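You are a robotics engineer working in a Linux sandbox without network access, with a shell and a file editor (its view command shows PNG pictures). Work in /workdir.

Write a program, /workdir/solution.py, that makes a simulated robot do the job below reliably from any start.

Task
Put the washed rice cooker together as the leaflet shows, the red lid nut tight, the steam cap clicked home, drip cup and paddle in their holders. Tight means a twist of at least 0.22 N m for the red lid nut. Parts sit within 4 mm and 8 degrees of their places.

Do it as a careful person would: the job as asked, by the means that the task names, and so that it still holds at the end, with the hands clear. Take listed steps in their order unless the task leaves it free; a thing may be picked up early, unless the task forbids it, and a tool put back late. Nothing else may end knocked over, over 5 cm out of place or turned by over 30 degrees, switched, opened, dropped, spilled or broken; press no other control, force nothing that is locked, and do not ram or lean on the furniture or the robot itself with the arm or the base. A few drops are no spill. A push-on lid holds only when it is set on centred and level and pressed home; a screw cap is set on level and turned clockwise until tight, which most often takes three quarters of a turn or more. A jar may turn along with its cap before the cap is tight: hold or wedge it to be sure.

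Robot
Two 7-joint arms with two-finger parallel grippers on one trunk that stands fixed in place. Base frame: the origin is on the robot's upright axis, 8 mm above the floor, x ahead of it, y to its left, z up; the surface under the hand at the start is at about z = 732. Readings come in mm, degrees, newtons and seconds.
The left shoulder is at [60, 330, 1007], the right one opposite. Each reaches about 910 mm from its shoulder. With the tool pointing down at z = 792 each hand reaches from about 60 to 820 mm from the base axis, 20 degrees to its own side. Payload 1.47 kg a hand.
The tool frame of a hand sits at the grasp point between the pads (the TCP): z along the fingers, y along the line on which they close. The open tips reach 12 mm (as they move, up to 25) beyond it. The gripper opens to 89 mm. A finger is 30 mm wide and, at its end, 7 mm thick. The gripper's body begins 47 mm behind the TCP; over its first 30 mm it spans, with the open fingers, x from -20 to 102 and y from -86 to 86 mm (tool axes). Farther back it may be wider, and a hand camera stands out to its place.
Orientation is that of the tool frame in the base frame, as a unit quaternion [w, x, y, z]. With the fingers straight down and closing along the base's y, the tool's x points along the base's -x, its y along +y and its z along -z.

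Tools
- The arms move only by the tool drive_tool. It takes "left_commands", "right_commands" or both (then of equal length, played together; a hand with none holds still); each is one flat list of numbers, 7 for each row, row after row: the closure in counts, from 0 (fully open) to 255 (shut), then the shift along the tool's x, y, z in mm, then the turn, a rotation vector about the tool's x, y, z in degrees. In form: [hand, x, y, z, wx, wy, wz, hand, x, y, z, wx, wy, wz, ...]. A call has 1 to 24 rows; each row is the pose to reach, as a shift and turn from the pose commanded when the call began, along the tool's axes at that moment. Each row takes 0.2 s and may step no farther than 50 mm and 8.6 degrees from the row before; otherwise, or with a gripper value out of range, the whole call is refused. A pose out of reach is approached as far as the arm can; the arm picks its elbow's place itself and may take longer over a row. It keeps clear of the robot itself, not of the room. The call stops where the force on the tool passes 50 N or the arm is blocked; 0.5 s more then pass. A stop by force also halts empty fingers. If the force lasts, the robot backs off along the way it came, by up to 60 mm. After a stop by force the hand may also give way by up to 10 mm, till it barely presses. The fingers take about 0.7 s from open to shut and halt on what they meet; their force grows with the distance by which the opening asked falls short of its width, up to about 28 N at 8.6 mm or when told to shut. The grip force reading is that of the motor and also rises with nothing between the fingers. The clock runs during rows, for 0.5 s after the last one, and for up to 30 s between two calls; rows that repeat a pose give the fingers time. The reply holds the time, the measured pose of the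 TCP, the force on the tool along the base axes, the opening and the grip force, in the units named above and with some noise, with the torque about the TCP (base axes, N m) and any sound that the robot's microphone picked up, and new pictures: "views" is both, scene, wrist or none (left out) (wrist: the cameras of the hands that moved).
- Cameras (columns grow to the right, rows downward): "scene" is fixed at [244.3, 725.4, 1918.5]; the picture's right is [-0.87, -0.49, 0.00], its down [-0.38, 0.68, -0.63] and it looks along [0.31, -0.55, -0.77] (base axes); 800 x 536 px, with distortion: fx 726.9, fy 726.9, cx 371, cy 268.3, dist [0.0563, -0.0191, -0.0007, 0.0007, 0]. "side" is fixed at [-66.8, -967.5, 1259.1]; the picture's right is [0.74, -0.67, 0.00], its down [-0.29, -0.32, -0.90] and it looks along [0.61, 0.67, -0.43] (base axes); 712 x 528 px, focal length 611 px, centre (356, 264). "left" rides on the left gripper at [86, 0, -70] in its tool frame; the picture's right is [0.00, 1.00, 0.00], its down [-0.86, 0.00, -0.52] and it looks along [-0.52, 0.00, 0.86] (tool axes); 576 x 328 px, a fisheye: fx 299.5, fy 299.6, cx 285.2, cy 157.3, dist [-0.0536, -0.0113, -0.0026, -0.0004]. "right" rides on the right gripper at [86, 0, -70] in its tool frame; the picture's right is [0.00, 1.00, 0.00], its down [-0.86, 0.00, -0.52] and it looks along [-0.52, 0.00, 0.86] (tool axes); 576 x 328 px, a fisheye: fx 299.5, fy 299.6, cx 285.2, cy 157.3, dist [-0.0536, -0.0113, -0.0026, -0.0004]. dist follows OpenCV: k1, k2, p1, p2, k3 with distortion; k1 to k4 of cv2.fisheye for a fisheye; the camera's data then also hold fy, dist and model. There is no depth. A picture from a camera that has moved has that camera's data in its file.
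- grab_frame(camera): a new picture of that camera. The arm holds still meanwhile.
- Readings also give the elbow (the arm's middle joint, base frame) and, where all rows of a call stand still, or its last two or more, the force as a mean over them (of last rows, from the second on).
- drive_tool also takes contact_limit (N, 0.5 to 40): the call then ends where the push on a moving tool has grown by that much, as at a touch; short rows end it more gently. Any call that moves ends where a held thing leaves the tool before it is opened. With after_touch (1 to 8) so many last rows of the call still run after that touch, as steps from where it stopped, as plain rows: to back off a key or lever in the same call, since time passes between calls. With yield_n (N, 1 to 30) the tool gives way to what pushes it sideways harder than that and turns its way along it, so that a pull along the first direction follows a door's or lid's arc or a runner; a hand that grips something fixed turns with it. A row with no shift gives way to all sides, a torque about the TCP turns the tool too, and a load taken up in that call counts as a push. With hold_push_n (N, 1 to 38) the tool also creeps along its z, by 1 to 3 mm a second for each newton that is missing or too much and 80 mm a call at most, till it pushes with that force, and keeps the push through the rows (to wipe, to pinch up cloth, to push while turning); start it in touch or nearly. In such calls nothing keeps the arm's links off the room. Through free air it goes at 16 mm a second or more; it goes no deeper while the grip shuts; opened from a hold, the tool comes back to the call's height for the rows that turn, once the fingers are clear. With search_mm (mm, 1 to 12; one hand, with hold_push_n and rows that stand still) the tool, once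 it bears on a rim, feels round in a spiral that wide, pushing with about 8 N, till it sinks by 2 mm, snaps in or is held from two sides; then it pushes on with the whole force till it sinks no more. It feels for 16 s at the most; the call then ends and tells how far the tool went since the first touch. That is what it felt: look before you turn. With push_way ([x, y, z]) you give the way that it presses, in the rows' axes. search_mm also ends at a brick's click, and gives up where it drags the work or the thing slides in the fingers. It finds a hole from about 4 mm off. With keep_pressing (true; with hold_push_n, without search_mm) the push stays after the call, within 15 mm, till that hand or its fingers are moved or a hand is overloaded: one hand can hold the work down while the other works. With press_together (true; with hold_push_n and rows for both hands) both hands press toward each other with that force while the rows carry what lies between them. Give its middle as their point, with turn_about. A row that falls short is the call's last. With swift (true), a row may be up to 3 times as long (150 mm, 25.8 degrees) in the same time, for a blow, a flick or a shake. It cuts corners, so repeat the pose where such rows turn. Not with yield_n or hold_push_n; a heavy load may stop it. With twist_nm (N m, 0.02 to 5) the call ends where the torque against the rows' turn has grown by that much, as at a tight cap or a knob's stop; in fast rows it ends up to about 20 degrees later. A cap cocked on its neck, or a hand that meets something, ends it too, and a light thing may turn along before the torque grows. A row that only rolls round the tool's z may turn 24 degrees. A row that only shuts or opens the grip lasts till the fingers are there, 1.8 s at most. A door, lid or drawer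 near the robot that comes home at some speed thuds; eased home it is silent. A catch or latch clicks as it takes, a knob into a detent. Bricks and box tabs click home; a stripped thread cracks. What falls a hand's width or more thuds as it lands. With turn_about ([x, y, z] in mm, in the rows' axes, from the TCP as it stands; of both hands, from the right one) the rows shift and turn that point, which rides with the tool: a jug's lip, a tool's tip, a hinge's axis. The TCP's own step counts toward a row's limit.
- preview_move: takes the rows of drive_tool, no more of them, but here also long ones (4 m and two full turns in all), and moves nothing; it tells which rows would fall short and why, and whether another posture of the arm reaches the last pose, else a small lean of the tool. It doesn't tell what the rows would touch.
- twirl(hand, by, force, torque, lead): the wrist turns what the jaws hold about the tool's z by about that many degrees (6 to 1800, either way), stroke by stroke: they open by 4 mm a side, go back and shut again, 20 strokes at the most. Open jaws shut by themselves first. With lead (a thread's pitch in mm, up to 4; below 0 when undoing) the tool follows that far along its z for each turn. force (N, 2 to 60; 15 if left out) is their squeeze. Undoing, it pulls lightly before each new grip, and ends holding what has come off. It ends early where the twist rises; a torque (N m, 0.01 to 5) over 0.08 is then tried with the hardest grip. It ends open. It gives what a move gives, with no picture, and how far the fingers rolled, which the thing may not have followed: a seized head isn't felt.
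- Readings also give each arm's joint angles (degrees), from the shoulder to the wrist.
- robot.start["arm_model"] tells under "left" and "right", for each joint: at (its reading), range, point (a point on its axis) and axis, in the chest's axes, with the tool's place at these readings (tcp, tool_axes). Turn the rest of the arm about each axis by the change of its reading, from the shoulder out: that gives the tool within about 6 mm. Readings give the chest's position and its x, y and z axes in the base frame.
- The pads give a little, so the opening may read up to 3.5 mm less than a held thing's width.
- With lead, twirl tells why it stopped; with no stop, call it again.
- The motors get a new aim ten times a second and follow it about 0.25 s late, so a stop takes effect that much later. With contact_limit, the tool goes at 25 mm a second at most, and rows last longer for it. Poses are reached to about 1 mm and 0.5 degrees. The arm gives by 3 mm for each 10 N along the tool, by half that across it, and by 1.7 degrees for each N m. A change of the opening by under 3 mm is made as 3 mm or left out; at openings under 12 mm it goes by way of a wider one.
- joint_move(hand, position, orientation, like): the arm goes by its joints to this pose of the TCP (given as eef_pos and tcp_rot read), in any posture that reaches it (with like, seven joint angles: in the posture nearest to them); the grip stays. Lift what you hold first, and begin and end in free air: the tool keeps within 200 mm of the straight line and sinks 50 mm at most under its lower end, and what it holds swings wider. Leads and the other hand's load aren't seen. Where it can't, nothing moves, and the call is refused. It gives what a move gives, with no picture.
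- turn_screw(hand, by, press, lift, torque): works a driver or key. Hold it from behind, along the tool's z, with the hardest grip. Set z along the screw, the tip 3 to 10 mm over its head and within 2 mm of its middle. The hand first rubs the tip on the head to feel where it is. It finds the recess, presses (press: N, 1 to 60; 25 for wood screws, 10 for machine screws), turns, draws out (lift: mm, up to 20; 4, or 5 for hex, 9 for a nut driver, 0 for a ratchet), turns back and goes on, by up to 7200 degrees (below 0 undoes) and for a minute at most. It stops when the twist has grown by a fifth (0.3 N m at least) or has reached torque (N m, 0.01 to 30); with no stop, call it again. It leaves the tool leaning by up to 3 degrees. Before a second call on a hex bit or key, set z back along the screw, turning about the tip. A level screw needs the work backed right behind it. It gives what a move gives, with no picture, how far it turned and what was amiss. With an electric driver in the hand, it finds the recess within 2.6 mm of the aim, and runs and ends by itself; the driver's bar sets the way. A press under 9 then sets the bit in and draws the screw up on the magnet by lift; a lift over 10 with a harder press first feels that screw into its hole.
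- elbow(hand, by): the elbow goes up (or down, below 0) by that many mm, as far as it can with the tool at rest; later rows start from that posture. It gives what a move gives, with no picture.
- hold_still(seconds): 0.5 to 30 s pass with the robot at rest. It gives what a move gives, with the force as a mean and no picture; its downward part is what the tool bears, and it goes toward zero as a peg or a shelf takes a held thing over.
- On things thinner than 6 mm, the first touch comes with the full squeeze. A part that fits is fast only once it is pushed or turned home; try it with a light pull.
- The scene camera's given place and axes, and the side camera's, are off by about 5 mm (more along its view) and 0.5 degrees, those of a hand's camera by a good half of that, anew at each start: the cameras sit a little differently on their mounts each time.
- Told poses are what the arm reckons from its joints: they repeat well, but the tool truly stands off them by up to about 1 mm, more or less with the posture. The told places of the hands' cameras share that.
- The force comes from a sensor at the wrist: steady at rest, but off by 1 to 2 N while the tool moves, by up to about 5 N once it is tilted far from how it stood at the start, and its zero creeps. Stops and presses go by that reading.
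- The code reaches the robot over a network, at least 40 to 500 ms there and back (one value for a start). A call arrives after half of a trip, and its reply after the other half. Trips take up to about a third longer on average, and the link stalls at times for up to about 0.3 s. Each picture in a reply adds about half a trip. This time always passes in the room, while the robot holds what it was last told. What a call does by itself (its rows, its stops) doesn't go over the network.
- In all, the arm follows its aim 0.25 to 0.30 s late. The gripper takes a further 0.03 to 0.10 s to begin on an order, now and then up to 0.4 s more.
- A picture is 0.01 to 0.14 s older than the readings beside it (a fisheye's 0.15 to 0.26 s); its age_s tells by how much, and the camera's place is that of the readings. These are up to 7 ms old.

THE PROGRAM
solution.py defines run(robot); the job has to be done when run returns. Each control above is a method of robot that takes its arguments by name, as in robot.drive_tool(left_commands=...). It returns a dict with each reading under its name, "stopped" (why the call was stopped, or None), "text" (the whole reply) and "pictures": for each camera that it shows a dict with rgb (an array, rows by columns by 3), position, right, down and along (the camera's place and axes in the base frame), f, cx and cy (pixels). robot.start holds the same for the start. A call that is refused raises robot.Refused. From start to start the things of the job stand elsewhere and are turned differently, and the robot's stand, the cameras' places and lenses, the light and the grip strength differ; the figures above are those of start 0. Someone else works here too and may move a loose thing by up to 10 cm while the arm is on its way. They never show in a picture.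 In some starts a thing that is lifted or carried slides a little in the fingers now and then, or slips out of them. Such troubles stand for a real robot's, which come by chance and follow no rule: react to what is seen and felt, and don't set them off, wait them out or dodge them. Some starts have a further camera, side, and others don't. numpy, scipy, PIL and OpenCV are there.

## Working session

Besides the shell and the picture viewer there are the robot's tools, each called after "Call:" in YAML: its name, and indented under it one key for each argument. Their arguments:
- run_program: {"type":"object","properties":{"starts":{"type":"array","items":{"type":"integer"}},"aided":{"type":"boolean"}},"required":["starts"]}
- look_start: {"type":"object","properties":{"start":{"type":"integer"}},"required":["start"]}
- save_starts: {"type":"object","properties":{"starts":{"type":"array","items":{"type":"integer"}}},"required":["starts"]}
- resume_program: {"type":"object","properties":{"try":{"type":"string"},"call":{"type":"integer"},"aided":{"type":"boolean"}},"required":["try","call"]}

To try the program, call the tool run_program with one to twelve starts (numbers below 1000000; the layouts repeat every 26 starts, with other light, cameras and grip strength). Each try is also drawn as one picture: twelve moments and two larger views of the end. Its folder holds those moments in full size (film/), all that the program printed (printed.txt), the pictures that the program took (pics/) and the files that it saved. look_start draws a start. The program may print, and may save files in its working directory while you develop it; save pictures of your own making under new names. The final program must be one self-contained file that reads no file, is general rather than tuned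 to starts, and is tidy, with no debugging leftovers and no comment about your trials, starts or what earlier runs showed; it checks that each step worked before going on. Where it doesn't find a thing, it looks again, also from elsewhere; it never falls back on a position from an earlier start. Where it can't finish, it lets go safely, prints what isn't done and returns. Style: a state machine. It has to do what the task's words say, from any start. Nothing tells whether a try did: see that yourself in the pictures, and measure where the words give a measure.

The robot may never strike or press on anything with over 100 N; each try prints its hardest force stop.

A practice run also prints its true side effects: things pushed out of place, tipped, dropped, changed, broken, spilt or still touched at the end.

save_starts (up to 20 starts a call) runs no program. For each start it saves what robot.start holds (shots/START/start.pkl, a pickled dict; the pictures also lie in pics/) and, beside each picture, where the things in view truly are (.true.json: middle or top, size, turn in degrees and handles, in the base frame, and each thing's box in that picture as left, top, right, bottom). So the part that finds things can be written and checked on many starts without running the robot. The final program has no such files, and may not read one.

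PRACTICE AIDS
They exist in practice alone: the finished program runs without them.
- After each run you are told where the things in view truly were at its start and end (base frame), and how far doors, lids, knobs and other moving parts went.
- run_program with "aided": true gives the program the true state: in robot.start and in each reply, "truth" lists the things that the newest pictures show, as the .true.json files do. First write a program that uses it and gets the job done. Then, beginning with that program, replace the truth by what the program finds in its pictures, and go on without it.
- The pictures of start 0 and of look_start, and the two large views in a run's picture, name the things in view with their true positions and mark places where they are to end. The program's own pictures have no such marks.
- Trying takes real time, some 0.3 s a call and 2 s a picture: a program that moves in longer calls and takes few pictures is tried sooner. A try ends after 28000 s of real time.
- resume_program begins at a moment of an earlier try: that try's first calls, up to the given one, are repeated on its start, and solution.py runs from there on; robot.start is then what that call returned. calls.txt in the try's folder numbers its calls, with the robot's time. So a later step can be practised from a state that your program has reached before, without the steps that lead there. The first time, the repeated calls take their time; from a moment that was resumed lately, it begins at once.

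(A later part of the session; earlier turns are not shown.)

```bash
cd /workdir; cat src/a_geom.py src/b_kit.py
```

```text
"""Puts the washed rice cooker together, part by part, in the order of its leaflet.

Lengths are in mm, angles in degrees, forces in N. A pose is a 4 x 4 matrix in the base frame.
"""
import copy
import itertools
import math
from dataclasses import dataclass, field

import cv2
import numpy as np
from scipy.spatial.transform import Rotation


# ---------------------------------------------------------------- geometry

def vec(*values):
    return np.array(values, float)


UP = vec(0, 0, 1)


def norm(v):
    return np.linalg.norm(v, axis=-1)


def unit(v):
    return v / (norm(v)[..., None] + 1e-12)


def rotation(turn):
    return Rotation.from_rotvec(turn, degrees=True).as_matrix()


def turn_of(matrix):
    return Rotation.from_matrix(matrix[..., :3, :3]).as_rotvec(degrees=True)


def frame(place=(0, 0, 0), turn=(0, 0, 0)):
    pose = np.eye(4)
    pose[:3, :3], pose[:3, 3] = rotation(turn), place
    return pose


def spin(angle):
    return frame(turn=(0, 0, angle))


def shifted(pose, shift):
    moved = pose.copy()
    moved[..., :3, 3] += shift
    return moved


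def apply(pose, points):
    return np.asarray(points, float) @ pose[:3, :3].T + pose[:3, 3]


def bearing(v):
    return np.degrees(np.arctan2(v[..., 1], v[..., 0]))


def wrap(angle):
    return (angle + 180) % 360 - 180


def tilt_of(pose):
    return math.degrees(math.acos(np.clip(pose[2, 2], -1, 1)))


def tool(heading, lean):
    """Fingers down and tipped by lean towards heading, which is the camera's side."""
    return spin(heading) @ frame(turn=(0, -lean, 0)) @ frame(turn=(180, 0, 0))


inv = np.linalg.inv


class Trouble(Exception):
    """A step did not work out."""


# ---------------------------------------------------------------- shapes
# edges(eye) gives rows of a point and its tangent on the lines that a camera at eye can see.

@dataclass
class Ring:
    """Where one of the rings (radius, z) below it stands out farther in the picture, that one takes its place."""
    radius: float
    z: float
    at: tuple = (0, 0)
    below: tuple = ()

    def edges(self, eye=None):
        a = np.linspace(0, 2 * math.pi, 12 + int(self.radius / 2), endpoint=False)
        out, along = np.c_[np.cos(a), np.sin(a), 0 * a], np.c_[-np.sin(a), np.cos(a), 0 * a]
        points = vec(*self.at, self.z) + self.radius * out
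        for radius, z in self.below if eye is not None else ():
            lower = vec(*self.at, z) + radius * out
            beyond = ((lower - points) * np.cross(along, eye - points)).sum(1) > 0
            points[beyond] = lower[beyond]
        return np.c_[points, along]


@dataclass
class Line:
    corners: list

    def edges(self, eye=None):
        corners, rows = np.array(self.corners, float), []
        for a, b in zip(corners, corners[1:]):
            length = norm(b - a)
            trim = min(3 / length, .25)
            rows += [[*(a + t * (b - a)), *unit(b - a)] for t in np.linspace(trim, 1 - trim, 3 + int(length / 12))]
        return np.array(rows)


@dataclass
class Tube:
    outer: float
    low: float
    high: float
    inner: float = -1e3
    at: tuple = (0, 0)

    def distance(self, p):
        r = np.hypot(p[..., 0] - self.at[0], p[..., 1] - self.at[1])
        return outside(np.maximum(r - self.outer, self.inner - r),
                       np.maximum(p[..., 2] - self.high, self.low - p[..., 2]))

    def outline(self):
        return [row[:3] for z in (self.low, self.high) for row in Ring(self.outer, z, self.at).edges()[::2]]

    def edges(self, eye):
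        towards = eye[:2] - self.at
        if norm(towards) < self.outer + .12 * abs(eye[2] - self.high):
            return np.zeros((0, 6))
        side = math.degrees(math.acos(self.outer / norm(towards)))
        return np.vstack([Line(apply(frame((*self.at, 0), (0, 0, bearing(towards) + angle)),
                                     [(self.outer, 0, self.low), (self.outer, 0, self.high)])).edges()
                          for angle in (side, -side)])


@dataclass
class Box:
    x: tuple
    y: tuple
    z: tuple
    bevel: float = 0
    draft: float = 0
    ways: tuple = (0, 1, 2)

    def distance(self, p):
        return outside(*(np.maximum(p[..., i] - high, low - p[..., i])
                         for i, (low, high) in enumerate((self.x, self.y, self.z))))

    def outline(self):
        return list(itertools.product(*(np.linspace(low, high, 2 + int((high - low) / 45))
                                        for low, high in (self.x, self.y, self.z))))

    def edges(self, eye):
        spans = np.array([self.x, self.y, self.z], float)
        middle, half, axes = spans.mean(1), np.ptp(spans, axis=1) / 2 - self.bevel, np.eye(3)
        rows = [np.zeros((0, 6))]
        for i, a, b in itertools.product(self.ways, (-1, 1), (-1, 1)):
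            faces = np.array([a * axes[i - 1], b * axes[i - 2]])
            point = middle + faces.sum(0) * half
            if np.prod(faces @ (eye - point)) < 0:
                out = unit(np.cross(axes[i], eye - point))
                point += self.bevel * out * np.sign(out @ faces.sum(0))
                ends = np.array([point - axes[i] * half, point + axes[i] * half])
                ends[:, :2] -= np.sign(ends - middle)[:, :2] * self.draft * (self.z[1] - ends[:, 2:])
                rows.append(Line(ends).edges())
        return np.vstack(rows)


def outside(*gaps):
    gaps = np.stack(gaps)
    return np.sqrt((np.maximum(gaps, 0) ** 2).sum(0)) + np.minimum(gaps.max(0), 0)


# ---------------------------------------------------------------- the kit
# Each thing is described standing upright, with its foot at z = 0 and x pointing away from the user.

ROUND = tuple(range(0, 360, 15))
TWOFOLD = (0, 180)
ASKEW = 8
WARMER, REDDER = vec(7, -7, 0), vec(1.8, -1.8, 0)
LIGHTER, DARKER, PALER = vec(1.5, 1.5, 1.5), vec(1.5, -2.4, -.4), vec(7, -6, 1)


@dataclass
class Blob:
    """Round a thing's middle, there is more colour at radius inner than at outer; its solids from first on have it."""
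    inner: float
    outer: float
    colour: np.ndarray
    first: int = 0


@dataclass
class Hold:
    """A family of grips on a part in rest: the pads close on width round point, and stay above point's height.

    They open by play more. With touch, the tips first feel for what is under them and back off by that much.
    """
    point: tuple
    width: float
    headings: tuple
    leans: tuple
    play: float = 14
    cost: float = 0
    seats: bool = True
    touch: float = None
    rest: np.ndarray = field(default_factory=frame)


@dataclass
class Part:
    """Solids take up room; marks are edges to see, the outline first; middle is a height on the axis.

    The part slides by entry into its seat on host. It is carried at slant, and may come to hang lower by sag.
    """
    label: str
    solids: list
    marks: list
    middle: float
    blobs: list
    turns: tuple = (0,)
    holds: list = ()
    host: str = None
    seat: np.ndarray = None
    entry: float = 0
    sag: float = 30
    slant: np.ndarray = field(default_factory=frame)
    on_block: np.ndarray = None
    points_at: tuple = None
    rests: list = ()
    underside: list = ()

    def __post_init__(self):
        self.hull = np.array([point for solid in self.solids for point in solid.outline()])
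        self.radius = norm(self.hull - self.middle * UP).max()

    def centre(self, pose):
        return apply(pose, self.middle * UP)

    def attitudes(self):
        """The ways in which the part can lie on the origin."""
        return [spin(heading) @ rest for rest in self.rests or [frame()]
                for heading in ((0,) if self.turns == ROUND and tilt_of(rest) % 180 < 1 else range(0, 360, 30))]

    def level(self, pose):
        """A frame with the base's axes at the middle of the part, in the frame of the part at pose."""
        return inv(pose) @ frame(self.centre(pose))


def rectangle(x, y, z):
    return Line([(x, y, z), (-x, y, z), (-x, -y, z), (x, -y, z), (x, y, z)])


def pair(box):
    return [box, Box(box.x, (-box.y[1], -box.y[0]), box.z, box.bevel)]


def tipped(tilt, middle, height, roll=0):
    """A rest in which a part is tilted towards x, with its middle at height over the origin."""
    return frame((0, 0, height), (0, tilt, 0)) @ frame((0, 0, -middle), (0, 0, roll))


def shifting(point, width, rest):
    """Grips with which to turn a lying part, and wide ones with which to fetch it askew out of a tight spot."""
    return [Hold(point, width, TWOFOLD, (0,), cost=3, seats=False, rest=rest),
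            Hold(point, width, range(0, 360, 30), (30, 50), play=30, cost=ASKEW, seats=False, rest=rest)]


def righting(width, side, over):
    """Grips for a round part that lies on its side or stands on its head."""
    return [*shifting((0, 0, 4), width, side),
            Hold((width / 2 - 19, 0, 3), width, (0,), (55, 62, 68), cost=2, seats=False, rest=over)]


POSTS = pair(Box((93.9, 106.7), (8.8, 18), (124, 149.2), 1.5))
HOLDERS = [Box((-29, 29), (113, 143), (46.7, 75), .5), Box((-33.2, 33.2), (-137.8, -122.2), (27.7, 70.5), .5)]
EARS = pair(Box((-20, 20), (93, 105.9), (92.8, 112), 2.5))
HANDLE = Box((-58, -44.2), (-25.9, 25.9), (24, 39.8), 2.5)
POT_SLANT = frame((0, -76, 0), (12, 0, 0)) @ frame((0, 79, 0))  # held level by one ear, it prises the fingers open
NUT_SIDE, NUT_OVER = tipped(90, 12, 19.5), tipped(180, 12, 11.5)
CAP_SIDE, CAP_OVER = tipped(90, 19, 19), tipped(180, 19, 7)
PIN_SIDE, PIN_OVER = tipped(83, 24.5, 7.5), tipped(180, 24.5, 4.5)
WEIGHT_SIDE, WEIGHT_OVER = tipped(90, 13, 13), tipped(180, 13, 12.5)
PADDLE_FLAT = tipped(88.2, 32, 3.8)
CUP_SIDE, CUP_END, CUP_OVER = tipped(90, 24, 10.5, 90), tipped(90, 24, 24.5), tipped(180, 24, 24, 90)

KIT = {
    'body': Part(
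        'cooker body',
        [Tube(108, 0, 118, 81), Tube(101, 0, 123, 85), Tube(90, 0, 33), Box((-125, -90), (-56, 56), (0, 100)),
         Box((-20, 20), (-125, 115), (40, 66)), *POSTS, *HOLDERS],
        [Ring(101.8, 125.4), Ring(80.95, 121.2), *POSTS, *HOLDERS],
        124, [Blob(92, 150, WARMER)]),
    'block': Part(
        'draining block',
        [Box((-65, 65), (-50, 50), (0, 22)), Box((27, 43), (-35, 35), (0, 42))],
        [rectangle(65, 50, 22)],
        22, [], TWOFOLD),
    'pot': Part(
        'inner pot',
        [Tube(79, 0, 94, 75.5), Tube(88, 90, 94, 75.5), Tube(79, 0, 3), *EARS],
        [Ring(87.9, 94.3), Ring(75.4, 94.3), *EARS],
        94, [Blob(72, 105, DARKER)], TWOFOLD,
        [Hold((0, 100, 94.3), 12, TWOFOLD, range(0, 91, 10), touch=0)],
        'body', frame((0, 0, 35)), 92, sag=35, slant=POT_SLANT),
    'insert': Part(
        'steaming insert',
        [Tube(68.5, 0, 16), Tube(5, 16, 44), Tube(8, 44, 61.5)],
        [Ring(68.7, 16.5), Tube(7.9, 44, 60.5), Ring(8.05, 60.5)],
        16, [Blob(58, 82, WARMER), Blob(28, 82, WARMER)], ROUND,
        [Hold((0, 0, 38), 16, (0,), (0, 8, 15, 22))],
        'pot', frame((0, 0, 4)), 92),
    'gasket': Part(
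        'sealing gasket',
        [Tube(87.3, 8, 14, 70), Tube(74, 0, 14, 70)],
        [Ring(87.7, 13.4, below=((87.5, 8),)), Ring(69.9, 12.3)],
        14, [Blob(78, 102, WARMER), Blob(78, 52, WARMER)], ROUND,
        [Hold((0, 78.3, 6.7), 19, TWOFOLD, (0, 15, 30))],
        'pot', frame((0, 0, 88)), 8),
    'plate': Part(
        'pressure plate',
        [Tube(86.5, 6, 10), Tube(68, 0, 10), Tube(7, 10, 47), Tube(4.7, 10, 53, at=(52, 0)),
         Box((85, 105.5), (-7.6, 7.6), (6, 10))],
        [Ring(87, 9.2), Line([(87, -7.6, 10), (105.5, -7.6, 10), (105.5, 7.6, 10), (87, 7.6, 10)]),
         Tube(4.7, 12, 53, at=(52, 0)), Ring(4.8, 52.2, (52, 0)), Tube(7, 12, 30)],
        10, [Blob(75, 100, WARMER), Blob(35, 100, WARMER)], (0,),
        [Hold((0, 0, 13), 14, ROUND, (0, 15, 30, 45, 55, 65))],
        'gasket', frame((0, 0, 7.6)), 14, points_at=(100, 0, 0)),
    'lid': Part(
        'lid shell',
        [Tube(88, 0, 19), Tube(85, 0, 23), HANDLE],
        [Ring(86.2, 22, below=((88, 18.5), (88, 0))), Ring(7.8, 24), Ring(5.5, 24, (52, 0)), Ring(5.4, 24, (12, 52)),
         Ring(9.4, 24, (12, 52)), Ring(8.5, 24, (12, -52)), HANDLE],
        23, [Blob(74, 108, WARMER), Blob(74, 108, LIGHTER), Blob(28, 108, LIGHTER)], (0,),
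        [Hold((-51, 0, 26), 14, (90, 270), (0, 15, -15, 30))],
        'plate', frame((0, 0, 9.4)), 44),
    'nut': Part(
        'red lid nut',
        [Tube(19.8, 6, 23), Tube(13.7, 0, 6)],
        [Ring(19.05, 23.3)],
        12, [Blob(9, 42, REDDER)], ROUND,
        [Hold((0, 0, 5), 41, (0,), (0, 12, 25, 40)),
         Hold((4, 0, 7), 41, (180,), (58, 65), cost=2, rest=NUT_SIDE), *righting(41, NUT_SIDE, NUT_OVER)],
        'lid', frame((0, 0, 24)), 14,
        rests=[frame(), NUT_SIDE, NUT_OVER], underside=[Ring(20, 6), Ring(13.7, 0), Tube(20, 6, 22)]),
    'cap': Part(
        'steam cap',
        [Tube(19, 12, 22), Tube(12.5, 12, 27), Tube(8, 0, 12)],
        [Ring(19.1, 22.5), Ring(9.7, 26.3), Ring(8.2, 26.3), Ring(5.2, 26.3), Ring(3.7, 26.3)],
        19, [Blob(13, 32, DARKER)], ROUND,
        [Hold((0, 0, 15), 38, (0,), (0, 15, 30, 45, 55)),
         Hold((9, 0, 7), 38, (0,), (0,), cost=4, rest=CAP_SIDE),
         Hold((11, 0, 4), 38, (0,), (-15,), cost=3, rest=CAP_SIDE), *righting(38, CAP_SIDE, CAP_OVER)],
        'lid', frame((12, -52, 12)), 12, on_block=frame((-35, -20, 10)),
        rests=[frame(), tipped(47.5, 19, 18.7), CAP_SIDE, CAP_OVER],
        underside=[Ring(19.2, 12), Tube(19.2, 12, 22), Ring(8.1, 0), Tube(8.1, 0, 12)]),
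    'pin': Part(
        'float pin',
        [Tube(7, 20, 29), Tube(4.5, 0, 20)],
        [Ring(7.1, 28.7, below=((7.1, 20),)), Tube(4.6, 0, 17), Ring(4.5, 0)],
        24.5, [Blob(3, 18, REDDER)], ROUND,
        [Hold((0, 0, 21), 14, (0,), (0, 15, 30, 45, 55)), Hold((11.5, 0, 2), 14, (0,), (0,), cost=4, rest=PIN_SIDE),
         *shifting((-5, 0, 2), 14, PIN_SIDE),
         Hold((-14, 0, 1.5), 9, (0,), (50, 55, 62), cost=2, seats=False, rest=PIN_OVER)],
        'lid', frame((12, 52, 4)), 20, on_block=frame((-40, 25, 5)),
        rests=[frame(), PIN_SIDE, PIN_OVER], underside=[Ring(7, 20), Tube(7.1, 20, 29)]),
    'weight': Part(
        'pressure weight',
        [Tube(13, 0, 17), Tube(13, 17, 23.5), Tube(7, 17, 25.5)],
        [Ring(13.1, 23.9, below=((12.85, .2),)), Tube(12.8, 0, 23), Ring(13, 16.5)],
        13, [Blob(6, 32, DARKER, 1), Blob(6, 32, WARMER)], ROUND,
        [Hold((0, 0, 6), 26, (0,), (0, 15, 30, 45)),
         Hold((3, 0, 2), 26, (180,), (58, 65), cost=2, rest=WEIGHT_SIDE), *righting(26, WEIGHT_SIDE, WEIGHT_OVER)],
        'lid', frame((52, 0, 28)), 16, rests=[frame(), WEIGHT_SIDE, WEIGHT_OVER], underside=[Ring(12.85, .2)]),
    'paddle': Part(
        'rice paddle',
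        [Box((-2.6, 2.6), (-27.5, 27.5), (0, 55)), Box((-2.6, 2.6), (-18, 18), (55, 68)),
         Box((-4.5, 4.5), (-8.8, 8.8), (68, 164.5))],
        [Box((-4.6, 4.6), (-10.6, 10.6), (80, 160), .8, draft=(0, .022), ways=(2,)),
         Box((-4.6, 4.6), (-7, 7), (76, 164.6), .8, ways=(1,)), Line([(0, -20, -.4), (0, 20, -.4)]),
         Box((-3.2, 3.2), (-27.7, 27.7), (8, 54.6), 1, ways=(2,)),
         *(Line([(x, side * 27.8, 54.6), (x, side * 9.5, 81)]) for side in (-1, 1) for x in (-2.7, 2.7))],
        32, [Blob(17, 48, WARMER), Blob(17, 48, LIGHTER)], TWOFOLD,
        [Hold((0, 0, 130), 20, (0,), (0, 20, -20, 40, -40)),
         Hold((93, 0, 1.5), 20, (180,), (25, 35, 45, 55), touch=1.5, rest=PADDLE_FLAT),
         *shifting((100, 0, 1.5), 20, PADDLE_FLAT), *shifting((0, 0, 1), 56, PADDLE_FLAT)],
        'body', frame((0, -130, 30), (0, 0, 90)), 41, sag=60, on_block=frame((35, 0, 5), (0, -1.1, 0)),
        rests=[PADDLE_FLAT]),
    'cup': Part(
        'drip cup',
        [Box((-22, 22), (-8, 8), (0, 1.5)), *pair(Box((-22, 22), (9.5, 10.7), (12, 47.5))),
         *(Box(x, (-8, 8), (12, 47.5)) for x in ((-24.7, -23.5), (23.5, 24.7)))],
        [rectangle(24.8, 10.8, 47.4), rectangle(23.2, 9.2, 47.4), rectangle(23.3, 9.3, .5),
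         Box((-24.8, 24.8), (-10.8, 10.8), (0, 48), 3.3, draft=.023, ways=(2,))],
        24, [Blob(7, 48, PALER)], TWOFOLD,
        [Hold((0, 5, 37), 50, (90,), (0, 10, 15, 20)), Hold((0, -3, 37), 50, (90,), (0, 15)),
         Hold((0, 0, 37), 50, (90,), (30, 45, 60)), Hold((0, 0, 30), 22, (0,), (0, 15, 30, 45)),
         Hold((-14, 0, 30), 22, (0,), (35, 45, 55, 65), cost=1),
         Hold((-10, 0, 28), 22, (-45, -30, -15, 15, 30, 45), (45, 55, 65), play=50, cost=ASKEW, seats=False),
         Hold((0, 0, 2), 49, (180,), (55, 62), cost=2, seats=False, rest=CUP_SIDE),
         Hold((2, 0, 18), 21, (180,), (55, 62), cost=2, seats=False, rest=CUP_END),
         *shifting((0, 0, 3), 49, CUP_SIDE), *shifting((0, 0, 22), 21, CUP_END),
         Hold((-7, 0, 14), 49, (0,), (62, 68), cost=2, seats=False, rest=CUP_OVER),
         Hold((0, 0, 18), 21, (90,), (0, 55, 62), cost=2, seats=False, rest=CUP_OVER)],
        'body', frame((0, 128, 50)), 25, rests=[frame(), CUP_SIDE, CUP_END, CUP_OVER]),
}
ORDER = [name for name, part in KIT.items() if part.host]
ON_BLOCK = [name for name, part in KIT.items() if part.on_block is not None]
SEARCH_ORDER = ['gasket', 'lid', 'pot', 'body', 'insert', 'plate', 'nut', 'block', 'weight', 'cup']
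```

Call:
run_program:
  starts: [61,62,63,64,65,66,67,68,69,70]
  aided: true

```text
start 61: the program ran to its end; ended at 1781 s after 975 calls; force stops 0; side effects: none; picture: runs/039_start61/film.png
truly, at the start (base frame, mm): rice cooker body middle [655.0, 2.0, 822.0], turned -81.0 degrees; inner pot middle [830.0, 288.0, 804.0], turned -85.0 degrees; steaming insert middle [613.0, 243.0, 779.0], turned -93.0 degrees; grey sealing gasket middle [618.0, -267.0, 755.0], turned -88.0 degrees; steel pressure plate middle [822.0, -257.0, 774.0], turned -85.0 degrees; cream lid shell middle [652.0, -493.0, 768.0], turned -56.0 degrees; pressure weight middle [467.0, 221.0, 761.0], turned -104.0 degrees; red float pin middle [549.0, 529.0, 768.0], turned -87.0 degrees; drip cup middle [870.0, -419.0, 772.0], turned -99.0 degrees; rice paddle middle [624.0, 508.0, 835.0], turned -87.0 degrees; red lid nut middle [450.0, 307.0, 759.0], turned -95.0 degrees; black steam cap middle [557.0, 484.0, 770.0], turned -87.0 degrees
truly, at the end (base frame, mm): rice cooker body middle [655.0, 2.0, 822.0], turned -81.0 degrees; inner pot middle [666.0, 0.0, 839.0], turned -81.0 degrees; steaming insert middle [667.0, -1.0, 818.0], turned -99.0 degrees; grey sealing gasket middle [666.0, 0.0, 878.0], turned -34.0 degrees; steel pressure plate middle [675.0, 2.0, 905.0], turned -81.0 degrees; cream lid shell middle [665.0, 1.0, 908.0], turned -81.0 degrees; pressure weight middle [717.0, 9.0, 929.0], turned -170.0 degrees; red float pin middle [669.0, 53.0, 907.0], turned 2.0 degrees; drip cup middle [645.0, 127.0, 822.0], turned -81.0 degrees; rice paddle middle [624.0, 505.0, 835.0], turned -87.0 degrees; red lid nut middle [665.0, 0.0, 923.0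], turned -138.0 degrees; black steam cap middle [684.0, -49.0, 913.0], turned -97.0 degrees; draining block middle [590.0, 506.0, 769.0], turned -87.0 degrees
--------------------------------------------------------------------------------------------------------------------------------------------------------------------------------------------------------------------------------------------------------------------------------------------------------------------------------------------------------------------------------------------------------------------------------------------------------------------------------------------------------------------------------------------------------------------------------------------------------------------------------------------------------------------------------------------------------------------------------------------------------------------------------------------------------------------------------------------------------------------------------------------------------------------------------------------------------------------------------------------------------------------------------------------------------------------------------------------------------------------------------------------------------------------------------------------------------------------------------------------------------------------------------------------------------------------------------------------------------------------------------------------------------------------------------------------------------------------------------------------------------------------------------------------------------------------------------------------------------------------------------------------------------------------------------------------------------------------------------------------------------------------------------------------------------------------------------------------------------------------------------------------------------------------------------------------------------------------------------------------------------------------------------------------------------------------------------------------------------------------------------------------------------------------------------------------------------------------------------------------------------------------------------------------------------------------------------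-------------------------------------------------------------------------------------------------------------------------------------------------------------------------------------------------------------------------------------------------------------------

start 62: the program ran to its end; ended at 854 s after 549 calls; force stops 0; side effects: none; picture: runs/039_start62/film.png
truly, at the start (base frame, mm): rice cooker body middle [685.0, -122.0, 823.0], turned -92.0 degrees; inner pot middle [866.0, 193.0, 804.0], turned -104.0 degrees; steaming insert middle [559.0, 131.0, 779.0], turned -98.0 degrees; grey sealing gasket middle [643.0, -378.0, 755.0], turned -89.0 degrees; steel pressure plate middle [864.0, -371.0, 775.0], turned -90.0 degrees; cream lid shell middle [629.0, -623.0, 768.0], turned -119.0 degrees; pressure weight middle [648.0, 250.0, 762.0], turned -63.0 degrees; red float pin middle [562.0, 362.0, 768.0], turned -85.0 degrees; drip cup middle [870.0, -505.0, 772.0], turned -96.0 degrees; rice paddle middle [637.0, 344.0, 836.0], turned -85.0 degrees; red lid nut middle [584.0, 245.0, 760.0], turned -90.0 degrees; black steam cap middle [571.0, 318.0, 771.0], turned -85.0 degrees; draining block middle [604.0, 341.0, 769.0], turned -85.0 degrees
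truly, at the end (base frame, mm): rice cooker body middle [685.0, -122.0, 823.0], turned -92.0 degrees; inner pot middle [695.0, -124.0, 839.0], turned -93.0 degrees; steaming insert middle [695.0, -124.0, 818.0], turned -115.0 degrees; grey sealing gasket middle [694.0, -124.0, 878.0], turned -106.0 degrees; steel pressure plate middle [704.0, -126.0, 906.0], turned -93.0 degrees; cream lid shell middle [694.0, -125.0, 908.0], turned -93.0 degrees; pressure weight middle [747.0, -127.0, 930.0], turned -96.0 degrees; red float pin middle [709.0, -73.0, 907.0], turned -48.0 degrees; drip cup middle [699.0, 3.0, 822.0], turned -92.0 degrees; rice paddle middle [688.0, -258.0, 861.0], turned -3.0 degrees; red lid nut middle [695.0, -125.0, 924.0], turned -132.0 degrees; black steam cap middle [704.0, -177.0, 913.0], turned -62.0 degrees; draining block middle [604.0, 341.0, 769.0], turned -85.0 degrees
---------------------------------------------------------------------------------------------------------------------------------------------------------------------------------------------------------------------------------------------------------------------------------------------------------------------------------------------------------------------------------------------------------------------------------------------------------------------------------------------------------------------------------------------------------------------------------------------------------------------------------------------------------------------------------------------------------------------------------------------------------------------------------------------------------------------------------------------------------------------------------------------------------------------------------------------------------------------------------------------------------------------------------------------------------------------------------------------------------------------------------------------------------------------------------------------------------------------------------------------------------------------------------------------------------------------------------------------------------------------------------------------------------------------------------------------------------------------------------------------------------------------------------------------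------------------------------------------------------------------------------------------------------------------------------------------------------------------------------------------------------------------------------------------------------------------------------------------------------------------------------------------------------------------------------------------------------------------------------------------------------------------------------------------------------------------------------------------------------------------------------------------------------------------------------------------------------------------------------------------------------------------------------------------------------------------------------------------------------------------------------------------------------------------------------------------------------------------------------------------------------------------------------------------------------------------------------------------------------

start 63: the program ran to its end; ended at 1042 s after 547 calls; force stops 0; side effects: none; picture: runs/039_start63/film.png
truly, at the start (base frame, mm): rice cooker body middle [675.0, -224.0, 816.0], turned -98.0 degrees; inner pot middle [840.0, 33.0, 798.0], turned -100.0 degrees; steaming insert middle [632.0, 19.0, 773.0], turned -101.0 degrees; grey sealing gasket middle [589.0, -477.0, 749.0], turned -106.0 degrees; steel pressure plate middle [798.0, -519.0, 768.0], turned -102.0 degrees; cream lid shell middle [549.0, -689.0, 762.0], turned -107.0 degrees; pressure weight middle [679.0, 127.0, 755.0], turned -97.0 degrees; red float pin middle [575.0, 287.0, 762.0], turned -75.0 degrees; drip cup middle [775.0, -652.0, 766.0], turned -71.0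 degrees; rice paddle middle [652.0, 281.0, 829.0], turned -75.0 degrees; red lid nut middle [513.0, 125.0, 754.0], turned -64.0 degrees; black steam cap middle [591.0, 245.0, 765.0], turned -75.0 degrees
truly, at the end (base frame, mm): rice cooker body middle [675.0, -224.0, 816.0], turned -98.0 degrees; inner pot middle [684.0, -225.0, 833.0], turned -100.0 degrees; steaming insert middle [684.0, -226.0, 812.0], turned -130.0 degrees; grey sealing gasket middle [684.0, -226.0, 872.0], turned -87.0 degrees; steel pressure plate middle [694.0, -228.0, 899.0], turned -99.0 degrees; cream lid shell middle [685.0, -226.0, 902.0], turned -99.0 degrees; pressure weight middle [736.0, -234.0, 923.0], turned -135.0 degrees; red float pin middle [705.0, -176.0, 901.0], turned -101.0 degrees; drip cup middle [775.0, -652.0, 766.0], turned -71.0 degrees; rice paddle middle [788.0, -166.0, 747.0], turned -165.0 degrees; red lid nut middle [684.0, -227.0, 918.0], turned -109.0 degrees; black steam cap middle [688.0, -279.0, 907.0], turned -69.0 degrees; draining block middle [620.0, 273.0, 763.0], turned -75.0 degrees
------------------------------------------------------------------------------------------------------------------------------------------------------------------------------------------------------------------------------------------------------------------------------------------------------------------------------------------------------------------------------------------------------------------------------------------------------------------------------------------------------------------------------------------------------------------------------------------------------------------------------------------------------------------------------------------------------------------------------------------------------------------------------------------------------------------------------------------------------------------------------------------------------------------------------------------------------------------------------------------------------------------------------------------------------------------------------------------------------------------------------------------------------------------------------------------------------------------------------------------------------------------------------------------------------------------------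---------------------------------------------------------------------------------------------------------------------------------------------------------------------------------------------------------------------------------------------------------------------------------------------------------------------------------------------------------------------------------------------------------------------------------------------------------------------------------------------------------------------------------------------------------------------------------------------------------------------------------------------------------------------------------------------------------------------------------------------------------------------------------------------------------------------------------------------------------------------------------------------------------------------------------------------------------------------------------------------------------------------------------------------------------------------------------------------------------------------------------------------------------------------------------------------------------------------------------------------------------------------------

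start 64: the program ran to its end; ended at 1456 s after 795 calls; force stops 0; side effects: none; picture: runs/039_start64/film.png
truly, at the start (base frame, mm): rice cooker body middle [669.0, -167.0, 819.0], turned -90.0 degrees; inner pot middle [856.0, 116.0, 801.0], turned -95.0 degrees; steaming insert middle [630.0, 66.0, 776.0], turned -85.0 degrees; grey sealing gasket middle [589.0, -412.0, 752.0], turned -90.0 degrees; steel pressure plate middle [798.0, -426.0, 771.0], turned -89.0 degrees; cream lid shell middle [660.0, -626.0, 765.0], turned -89.0 degrees; pressure weight middle [489.0, 117.0, 758.0], turned -98.0 degrees; red float pin middle [488.0, 338.0, 765.0], turned -80.0 degrees; drip cup middle [795.0, -605.0, 769.0], turned -115.0 degrees; rice paddle middle [564.0, 326.0, 832.0], turned -80.0 degrees; red lid nut middle [630.0, 210.0, 756.0], turned -76.0 degrees; black steam cap middle [501.0, 295.0, 767.0], turned -80.0 degrees; draining block middle [531.0, 321.0, 766.0], turned -80.0 degrees
truly, at the end (base frame, mm): rice cooker body middle [669.0, -167.0, 819.0], turned -90.0 degrees; inner pot middle [678.0, -169.0, 836.0], turned -75.0 degrees; steaming insert middle [678.0, -172.0, 815.0], turned -65.0 degrees; grey sealing gasket middle [678.0, -169.0, 875.0], turned -108.0 degrees; steel pressure plate middle [688.0, -169.0, 902.0], turned -91.0 degrees; cream lid shell middle [677.0, -169.0, 905.0], turned -90.0 degrees; pressure weight middle [730.0, -169.0, 926.0], turned -128.0 degrees; red float pin middle [689.0, -118.0, 904.0], turned -89.0 degrees; drip cup middle [679.0, -41.0, 819.0], turned -90.0 degrees; rice paddle middle [678.0, -303.0, 857.0], turned 0.0 degrees; red lid nut middle [678.0, -169.0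, 920.0], turned -96.0 degrees; black steam cap middle [690.0, -221.0, 910.0], turned 162.0 degrees; draining block middle [531.0, 321.0, 766.0], turned -80.0 degrees
-------------------------------------------------------------------------------------------------------------------------------------------------------------------------------------------------------------------------------------------------------------------------------------------------------------------------------------------------------------------------------------------------------------------------------------------------------------------------------------------------------------------------------------------------------------------------------------------------------------------------------------------------------------------------------------------------------------------------------------------------------------------------------------------------------------------------------------------------------------------------------------------------------------------------------------------------------------------------------------------------------------------------------------------------------------------------------------------------------------------------------------------------------------------------------------------------------------------------------------------------------------------------------------------------------------------------------------------------------------------------------------------------------------------------------------------------------------------------------------------------------------------------------------------------------------------------------------------------------------------------------------------------------------------------------------------------------------------------------------------------------------------------------------------------------------------------------------------------------------------------------------------------------------------------------------------------------------------------------------------------------------------------------------------------------------------------------------------------------------------------------------------------------------------------------------------------------------------------------------------------------------------------------------------------------------------------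--------------------------------------------------------------------------------------------------------------------------------------------------------------------------------------------------------------------------------------------------------------------------

start 65: the program ran to its end; ended at 911 s after 549 calls; force stops 0; side effects: none; picture: runs/039_start65/film.png
truly, at the start (base frame, mm): rice cooker body middle [654.0, -176.0, 814.0], turned -86.0 degrees; inner pot middle [823.0, 131.0, 796.0], turned -87.0 degrees; steaming insert middle [530.0, 61.0, 771.0], turned -84.0 degrees; grey sealing gasket middle [514.0, -461.0, 747.0], turned -76.0 degrees; steel pressure plate middle [850.0, -426.0, 766.0], turned -82.0 degrees; cream lid shell middle [594.0, -683.0, 760.0], turned -93.0 degrees; pressure weight middle [607.0, 198.0, 753.0], turned -71.0 degrees; red float pin middle [555.0, 364.0, 760.0], turned -116.0 degrees; drip cup middle [797.0, -623.0, 764.0], turned -110.0 degrees; rice paddle middle [610.0, 309.0, 827.0], turned -116.0 degrees; red lid nut middle [403.0, 35.0, 751.0], turned -68.0 degrees; black steam cap middle [540.0, 321.0, 762.0], turned -116.0 degrees; draining block middle [580.0, 324.0, 761.0], turned -116.0 degrees
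truly, at the end (base frame, mm): rice cooker body middle [654.0, -176.0, 814.0], turned -86.0 degrees; inner pot middle [664.0, -176.0, 831.0], turned -87.0 degrees; steaming insert middle [663.0, -176.0, 810.0], turned -87.0 degrees; grey sealing gasket middle [663.0, -176.0, 870.0], turned -42.0 degrees; steel pressure plate middle [673.0, -176.0, 897.0], turned -87.0 degrees; cream lid shell middle [663.0, -177.0, 900.0], turned -87.0 degrees; pressure weight middle [716.0, -174.0, 921.0], turned -110.0 degrees; red float pin middle [672.0, -124.0, 899.0], turned -86.0 degrees; drip cup middle [653.0, -49.0, 814.0], turned 95.0 degrees; rice paddle middle [674.0, -310.0, 852.0], turned 4.0 degrees; red lid nut middle [663.0, -177.0, 915.0], turned -103.0 degrees; black steam cap middle [678.0, -228.0, 905.0], turned 153.0 degrees; draining block middle [580.0, 324.0, 761.0], turned -116.0 degrees
--------------------------------------------------------------------------------------------------------------------------------------------------------------------------------------------------------------------------------------------------------------------------------------------------------------------------------------------------------------------------------------------------------------------------------------------------------------------------------------------------------------------------------------------------------------------------------------------------------------------------------------------------------------------------------------------------------------------------------------------------------------------------------------------------------------------------------------------------------------------------------------------------------------------------------------------------------------------------------------------------------------------------------------------------------------------------------------------------------------------------------------------------------------------------------------------------------------------------------------------------------------------------------------------------------------------------------------------------------------------------------------------------------------------------------------------------------------------------------------------------------------------------------------------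-------------------------------------------------------------------------------------------------------------------------------------------------------------------------------------------------------------------------------------------------------------------------------------------------------------------------------------------------------------------------------------------------------------------------------------------------------------------------------------------------------------------------------------------------------------------------------------------------------------------------------------------------------------------------------------------------------------------------------------------------------------------------------------------------------------------------------------------------------------------------------------------------------------------------------------------------------------------------------------------------------------------------------------------------------

start 66: the program ran to its end; ended at 1336 s after 785 calls; force stops 0; side effects: none; picture: runs/039_start66/film.png
truly, at the start (base frame, mm): rice cooker body middle [662.0, -36.0, 820.0], turned -81.0 degrees; inner pot middle [907.0, 183.0, 802.0], turned -58.0 degrees; steaming insert middle [606.0, 211.0, 777.0], turned -82.0 degrees; grey sealing gasket middle [674.0, -295.0, 753.0], turned -84.0 degrees; steel pressure plate middle [898.0, -283.0, 772.0], turned -86.0 degrees; cream lid shell middle [677.0, -503.0, 766.0], turned -79.0 degrees; pressure weight middle [690.0, 324.0, 759.0], turned -98.0 degrees; red float pin middle [589.0, 468.0, 766.0], turned -102.0 degrees; drip cup middle [924.0, -428.0, 770.0], turned -45.0 degrees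; rice paddle middle [656.0, 428.0, 833.0], turned -102.0 degrees; red lid nut middle [443.0, 175.0, 757.0], turned -49.0 degrees; black steam cap middle [585.0, 423.0, 768.0], turned -102.0 degrees; draining block middle [624.0, 435.0, 767.0], turned -102.0 degrees
truly, at the end (base frame, mm): rice cooker body middle [662.0, -36.0, 820.0], turned -81.0 degrees; inner pot middle [669.0, -36.0, 837.0], turned -80.0 degrees; steaming insert middle [671.0, -37.0, 816.0], turned -101.0 degrees; grey sealing gasket middle [670.0, -37.0, 876.0], turned -104.0 degrees; steel pressure plate middle [680.0, -37.0, 903.0], turned -82.0 degrees; cream lid shell middle [670.0, -38.0, 906.0], turned -82.0 degrees; pressure weight middle [723.0, -31.0, 927.0], turned -164.0 degrees; red float pin middle [675.0, 15.0, 905.0], turned -158.0 degrees; drip cup middle [652.0, 88.0, 820.0], turned 98.0 degrees; rice paddle middle [690.0, -169.0, 858.0], turned 8.0 degrees; red lid nut middle [671.0, -38.0, 921.0], turned -93.0 degrees; black steam cap middle [689.0, -88.0, 911.0], turned -82.0 degrees; draining block middle [623.0, 435.0, 767.0], turned -101.0 degrees
---------------------------------------------------------------------------------------------------------------------------------------------------------------------------------------------------------------------------------------------------------------------------------------------------------------------------------------------------------------------------------------------------------------------------------------------------------------------------------------------------------------------------------------------------------------------------------------------------------------------------------------------------------------------------------------------------------------------------------------------------------------------------------------------------------------------------------------------------------------------------------------------------------------------------------------------------------------------------------------------------------------------------------------------------------------------------------------------------------------------------------------------------------------------------------------------------------------------------------------------------------------------------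------------------------------------------------------------------------------------------------------------------------------------------------------------------------------------------------------------------------------------------------------------------------------------------------------------------------------------------------------------------------------------------------------------------------------------------------------------------------------------------------------------------------------------------------------------------------------------------------------------------------------------------------------------------------------------------------------------------------------------------------------------------------------------------------------------------------------------------------------------------------------------------------------------------------------------------------------------------------------------------------------------------------------------------------------------------------------------------------------------------------------------------------------------------------------------------------------------------------------------------------------------------------------------------------------------------------

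start 67: the program ran to its end; ended at 1269 s after 847 calls; force stops 0; side effects: none; picture: runs/039_start67/film.png
truly, at the start (base frame, mm): rice cooker body middle [641.0, 22.0, 808.0], turned -82.0 degrees; inner pot middle [924.0, 248.0, 789.0], turned -76.0 degrees; steaming insert middle [661.0, 261.0, 764.0], turned -83.0 degrees; grey sealing gasket middle [651.0, -248.0, 740.0], turned -68.0 degrees; steel pressure plate middle [887.0, -204.0, 760.0], turned -77.0 degrees; cream lid shell middle [707.0, -471.0, 753.0], turned -84.0 degrees; pressure weight middle [593.0, 389.0, 746.0], turned -93.0 degrees; red float pin middle [554.0, 494.0, 753.0], turned -61.0 degrees; drip cup middle [934.0, -373.0, 757.0], turned -59.0 degrees; rice paddle middle [631.0, 507.0, 821.0], turned -61.0 degrees; red lid nut middle [535.0, 310.0, 745.0], turned -98.0 degrees; black steam cap middle [580.0, 457.0, 756.0], turned -61.0 degrees; draining block middle [601.0, 492.0, 754.0], turned -61.0 degrees
truly, at the end (base frame, mm): rice cooker body middle [641.0, 22.0, 808.0], turned -82.0 degrees; inner pot middle [652.0, 20.0, 824.0], turned -83.0 degrees; steaming insert middle [652.0, 20.0, 803.0], turned -101.0 degrees; grey sealing gasket middle [651.0, 20.0, 863.0], turned -92.0 degrees; steel pressure plate middle [660.0, 22.0, 891.0], turned -83.0 degrees; cream lid shell middle [651.0, 22.0, 893.0], turned -83.0 degrees; pressure weight middle [703.0, 28.0, 914.0], turned -66.0 degrees; red float pin middle [656.0, 75.0, 892.0], turned -143.0 degrees; drip cup middle [632.0, 147.0, 807.0], turned 98.0 degrees; rice paddle middle [667.0, -106.0, 846.0], turned -172.0 degrees; red lid nut middle [651.0, 21.0, 909.0], turned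 -83.0 degrees; black steam cap middle [669.0, -28.0, 898.0], turned -83.0 degrees; draining block middle [601.0, 491.0, 754.0], turned -61.0 degrees
------------------------------------------------------------------------------------------------------------------------------------------------------------------------------------------------------------------------------------------------------------------------------------------------------------------------------------------------------------------------------------------------------------------------------------------------------------------------------------------------------------------------------------------------------------------------------------------------------------------------------------------------------------------------------------------------------------------------------------------------------------------------------------------------------------------------------------------------------------------------------------------------------------------------------------------------------------------------------------------------------------------------------------------------------------------------------------------------------------------------------------------------------------------------------------------------------------------------------------------------------------------------------------------------------------------------------------------------------------------------------------------------------------------------------------------------------------------------------------------------------------------------------------------------------------------------------------------------------------------------------------------------------------------------------------------------------------------------------------------------------------------------------------------------------------------------------------------------------------------------------------------------------------------------------------------------------------------------------------------------------------------------------------------------------------------------------------------------------------------------------------------------------------------------------------------------------------------------------------------------------------------------------------------------------------------------------------------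---------------------------------------------------------------------------------------------------------------------------------------------------------------------------------------------------------------------------------------------------------

start 68: the program ran to its end; ended at 878 s after 513 calls; force stops 0; side effects: none; picture: runs/039_start68/film.png
truly, at the start (base frame, mm): rice cooker body middle [681.0, -118.0, 807.0], turned -87.0 degrees; inner pot middle [806.0, 179.0, 788.0], turned -78.0 degrees; steaming insert middle [518.0, 111.0, 763.0], turned -87.0 degrees; grey sealing gasket middle [583.0, -404.0, 739.0], turned -87.0 degrees; steel pressure plate middle [839.0, -360.0, 759.0], turned -87.0 degrees; cream lid shell middle [657.0, -618.0, 752.0], turned -94.0 degrees; pressure weight middle [660.0, 234.0, 745.0], turned -118.0 degrees; red float pin middle [543.0, 411.0, 752.0], turned -95.0 degrees; drip cup middle [887.0, -493.0, 756.0], turned -109.0 degrees; rice paddle middle [614.0, 380.0, 820.0], turned -95.0 degrees; red lid nut middle [439.0, 246.0, 744.0], turned -65.0 degrees; black steam cap middle [544.0, 365.0, 755.0], turned -95.0 degrees; draining block middle [581.0, 382.0, 753.0], turned -95.0 degrees
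truly, at the end (base frame, mm): rice cooker body middle [681.0, -119.0, 807.0], turned -88.0 degrees; inner pot middle [689.0, -119.0, 823.0], turned -94.0 degrees; steaming insert middle [691.0, -119.0, 802.0], turned 164.0 degrees; grey sealing gasket middle [689.0, -120.0, 862.0], turned -54.0 degrees; steel pressure plate middle [699.0, -121.0, 890.0], turned -87.0 degrees; cream lid shell middle [690.0, -121.0, 892.0], turned -87.0 degrees; pressure weight middle [742.0, -119.0, 913.0], turned -139.0 degrees; red float pin middle [699.0, -68.0, 891.0], turned -57.0 degrees; drip cup middle [684.0, 6.0, 806.0], turned -87.0 degrees; rice paddle middle [695.0, -254.0, 845.0], turned 2.0 degrees; red lid nut middle [690.0, -122.0, 908.0], turned -117.0 degrees; black steam cap middle [704.0, -173.0, 897.0], turned 106.0 degrees; draining block middle [580.0, 383.0, 753.0], turned -95.0 degrees
-----------------------------------------------------------------------------------------------------------------------------------------------------------------------------------------------------------------------------------------------------------------------------------------------------------------------------------------------------------------------------------------------------------------------------------------------------------------------------------------------------------------------------------------------------------------------------------------------------------------------------------------------------------------------------------------------------------------------------------------------------------------------------------------------------------------------------------------------------------------------------------------------------------------------------------------------------------------------------------------------------------------------------------------------------------------------------------------------------------------------------------------------------------------------------------------------------------------------------------------------------------------------------------------------------------------------------------------------------------------------------------------------------------------------------------------------------------------------------------------------------------------------------------------------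----------------------------------------------------------------------------------------------------------------------------------------------------------------------------------------------------------------------------------------------------------------------------------------------------------------------------------------------------------------------------------------------------------------------------------------------------------------------------------------------------------------------------------------------------------------------------------------------------------------------------------------------------------------------------------------------------------------------------------------------------------------------------------------------------------------------------------------------------------------------------------------------------------------------------------------------------------------------------------------------------------------------------------------------------

start 69: the program ran to its end; ended at 920 s after 551 calls; force stops 0; side effects: none; picture: runs/039_start69/film.png
truly, at the start (base frame, mm): rice cooker body middle [646.0, -34.0, 813.0], turned -88.0 degrees; inner pot middle [924.0, 218.0, 794.0], turned -63.0 degrees; steaming insert middle [649.0, 226.0, 769.0], turned -83.0 degrees; grey sealing gasket middle [553.0, -315.0, 745.0], turned -86.0 degrees; steel pressure plate middle [864.0, -274.0, 765.0], turned -86.0 degrees; cream lid shell middle [675.0, -526.0, 758.0], turned -61.0 degrees; pressure weight middle [509.0, 226.0, 752.0], turned -103.0 degrees; red float pin middle [489.0, 430.0, 758.0], turned -50.0 degrees; drip cup middle [877.0, -400.0, 762.0], turned -89.0 degrees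; rice paddle middle [561.0, 458.0, 826.0], turned -50.0 degrees; red lid nut middle [501.0, 295.0, 750.0], turned -88.0 degrees; black steam cap middle [522.0, 399.0, 761.0], turned -50.0 degrees
truly, at the end (base frame, mm): rice cooker body middle [646.0, -34.0, 813.0], turned -88.0 degrees; inner pot middle [655.0, -38.0, 829.0], turned -88.0 degrees; steaming insert middle [655.0, -38.0, 808.0], turned -97.0 degrees; grey sealing gasket middle [654.0, -37.0, 868.0], turned -54.0 degrees; steel pressure plate middle [664.0, -37.0, 896.0], turned -88.0 degrees; cream lid shell middle [654.0, -37.0, 898.0], turned -88.0 degrees; pressure weight middle [707.0, -35.0, 920.0], turned -130.0 degrees; red float pin middle [664.0, 15.0, 897.0], turned -44.0 degrees; drip cup middle [650.0, 91.0, 812.0], turned 92.0 degrees; rice paddle middle [658.0, -169.0, 851.0], turned 2.0 degrees; red lid nut middle [655.0, -38.0, 914.0], turned -124.0 degrees; black steam cap middle [668.0, -89.0, 903.0], turned -174.0 degrees; draining block middle [535.0, 436.0, 759.0], turned -50.0 degrees
---------------------------------------------------------------------------------------------------------------------------------------------------------------------------------------------------------------------------------------------------------------------------------------------------------------------------------------------------------------------------------------------------------------------------------------------------------------------------------------------------------------------------------------------------------------------------------------------------------------------------------------------------------------------------------------------------------------------------------------------------------------------------------------------------------------------------------------------------------------------------------------------------------------------------------------------------------------------------------------------------------------------------------------------------------------------------------------------------------------------------------------------------------------------------------------------------------------------------------------------------------------------------------------------------------------------------------------------------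------------------------------------------------------------------------------------------------------------------------------------------------------------------------------------------------------------------------------------------------------------------------------------------------------------------------------------------------------------------------------------------------------------------------------------------------------------------------------------------------------------------------------------------------------------------------------------------------------------------------------------------------------------------------------------------------------------------------------------------------------------------------------------------------------------------------------------------------------------------------------------------------------------------------------------------------------------------------------------------------------------------------------------------------------------------------------------------------------------------------------------------------------------------------------------------------------------------------------------------------

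start 70: the program ran to its end; ended at 912 s after 588 calls; force stops 0; side effects: none; picture: runs/039_start70/film.png
truly, at the start (base frame, mm): rice cooker body middle [651.0, -186.0, 822.0], turned -98.0 degrees; inner pot middle [850.0, 88.0, 803.0], turned -95.0 degrees; steaming insert middle [560.0, 68.0, 778.0], turned -93.0 degrees; grey sealing gasket middle [553.0, -438.0, 754.0], turned -92.0 degrees; steel pressure plate middle [798.0, -460.0, 774.0], turned -96.0 degrees; cream lid shell middle [560.0, -658.0, 767.0], turned -100.0 degrees; pressure weight middle [677.0, 95.0, 761.0], turned -101.0 degrees; red float pin middle [592.0, 356.0, 767.0], turned -110.0 degrees; drip cup middle [820.0, -603.0, 771.0], turned -90.0 degrees; rice paddle middle [652.0, 307.0, 835.0], turned -110.0 degrees; red lid nut middle [724.0, 147.0, 759.0], turned -97.0 degrees; black steam cap middle [581.0, 312.0, 770.0], turned -110.0 degrees
truly, at the end (base frame, mm): rice cooker body middle [651.0, -186.0, 822.0], turned -98.0 degrees; inner pot middle [658.0, -188.0, 838.0], turned -102.0 degrees; steaming insert middle [658.0, -187.0, 817.0], turned -119.0 degrees; grey sealing gasket middle [658.0, -189.0, 877.0], turned -72.0 degrees; steel pressure plate middle [667.0, -190.0, 905.0], turned -100.0 degrees; cream lid shell middle [659.0, -188.0, 907.0], turned -100.0 degrees; pressure weight middle [710.0, -197.0, 929.0], turned -131.0 degrees; red float pin middle [679.0, -139.0, 906.0], turned -84.0 degrees; drip cup middle [677.0, -63.0, 821.0], turned -98.0 degrees; rice paddle middle [639.0, -322.0, 860.0], turned -8.0 degrees; red lid nut middle [658.0, -188.0, 923.0], turned 154.0 degrees; black steam cap middle [662.0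, -241.0, 912.0], turned -100.0 degrees; draining block middle [620.0, 319.0, 768.0], turned -111.0 degrees
------------------------------------------------------------------------------------------------------------------------------------------------------------------------------------------------------------------------------------------------------------------------------------------------------------------------------------------------------------------------------------------------------------------------------------------------------------------------------------------------------------------------------------------------------------------------------------------------------------------------------------------------------------------------------------------------------------------------------------------------------------------------------------------------------------------------------------------------------------------------------------------------------------------------------------------------------------------------------------------------------------------------------------------------------------------------------------------------------------------------------------------------------------------------------------------------------------------------------------------------------------------------------------------------------------------------------------------------------------------------------------------------------------------------------------------------------------------------------------------------------------------------------------------------------------------------------------------------------------------------------------------------------------------------------------------------------------------------------------------------------------------------------------------------------------------------------------------------------------------------------------------------------------------------------------------------------------------------------------------------------------------------------------------------------------------------------------------------------------------------------------------------------------------------------------------------------------------------------------------------------------------------------------------------------------------------------------------------------------------------------------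---------------------------------------------------------------------------------------------------------------------------------------------------------------------------------------------------------------
```

```bash
cd /workdir; python dev/rep.py 039 | cut -c1-220
```

```text
039_start61 |pot l30 lower:15 (alig pot 0.27 e24.8) <<Trouble: the left arm was stopped on its way: stopped in row 7 (left hand): the held thing left the tool; the >> RECOVER SEARCH <<Trouble: no grip found for the inner
039_start62 |pot l40 |insert r8 |gasket r0 |insert |plate r30 |lid r0 |nut r25 (chec nut 0.52 e0.7) |cap r30 |pin l30 |weight r30 |lid r0 RECENTRE |paddle l-53> <<REFUSED joint_move it found no way there; nothing moved>>
039_start63 |pot l50 (alig body 0.40 e2.6) |insert r8 <<Trouble: the steaming insert slipped out of the fingers>> RECOVER SEARCH r15 |gasket r0 |insert |plate r15 |lid r-15 |nut r12 |cap r30 |pin r30 |weight r30 |lid |pa
039_start64 |pot l40 (alig body 0.45 e0.5) (alig body 0.54 e0.4) |insert r8 |gasket r0 (chec gasket 0.70 e2.7) |insert r8 RECENTRE |plate r15 (alig gasket 0.00 e2.4) (chec plate 0.49 e2.8) |lid r-15 (alig plate 0.50 e2.6
039_start65 |pot l40 (alig body 0.48 e1.3) |insert r8 <<Trouble: the right arm was stopped on its way: stopped in row 6 (right hand): the held thing left the tool; th>> RECOVER SEARCH r0 |gasket r0 |insert |plate r30 |li
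039_start66 |pot l50 (alig body 0.52 e4.1) (alig body 0.48 e3.8) (alig body 0.85 e5.0) (alig body 0.61 e4.5) lower:55 (alig body 0.63 e4.9) (alig body 0.53 e5.0) <<Trouble: the inner pot does not go into its seat>> lower
039_start67 |pot l50 (alig body 0.34 e2.5) (alig body 0.44 e0.8) |insert l8 |gasket r0 |insert (insp insert 0.92 e2.4) |plate r30 |lid r-15 |nut l12 |cap l15 lower:17 |pin l15 |weight l15 <<Trouble: the fingers did not c
039_start68 |pot l30 |insert r8 |gasket r0 |insert |plate r30 |lid r-15 |nut r12 |cap l45 (alig lid 0.31 e0.4) |pin l30 |weight r30 <<Trouble: the fingers did not close on the pressure weight>> RECOVER SEARCH r15 |lid |p
039_start69 |pot l50 (alig body 0.12 e0.4) <<Trouble: the cooker body is not where it should be>> RECOVER PUT_ASIDE <<Trouble: a pose is out of the left arm's reach>> RECOVER PUT_ASIDE SEARCH |insert l15 |gasket r0 |inse
039_start70 |pot l40 (alig body 0.74 e2.5) |insert r8 |gasket r0 |insert |plate r15 |lid r-15 |nut l40 |cap r30 |pin l30 |weight <<Trouble: no grip found for the pressure weight>> RECOVER SEARCH r15 lower:18 |lid |paddle
```

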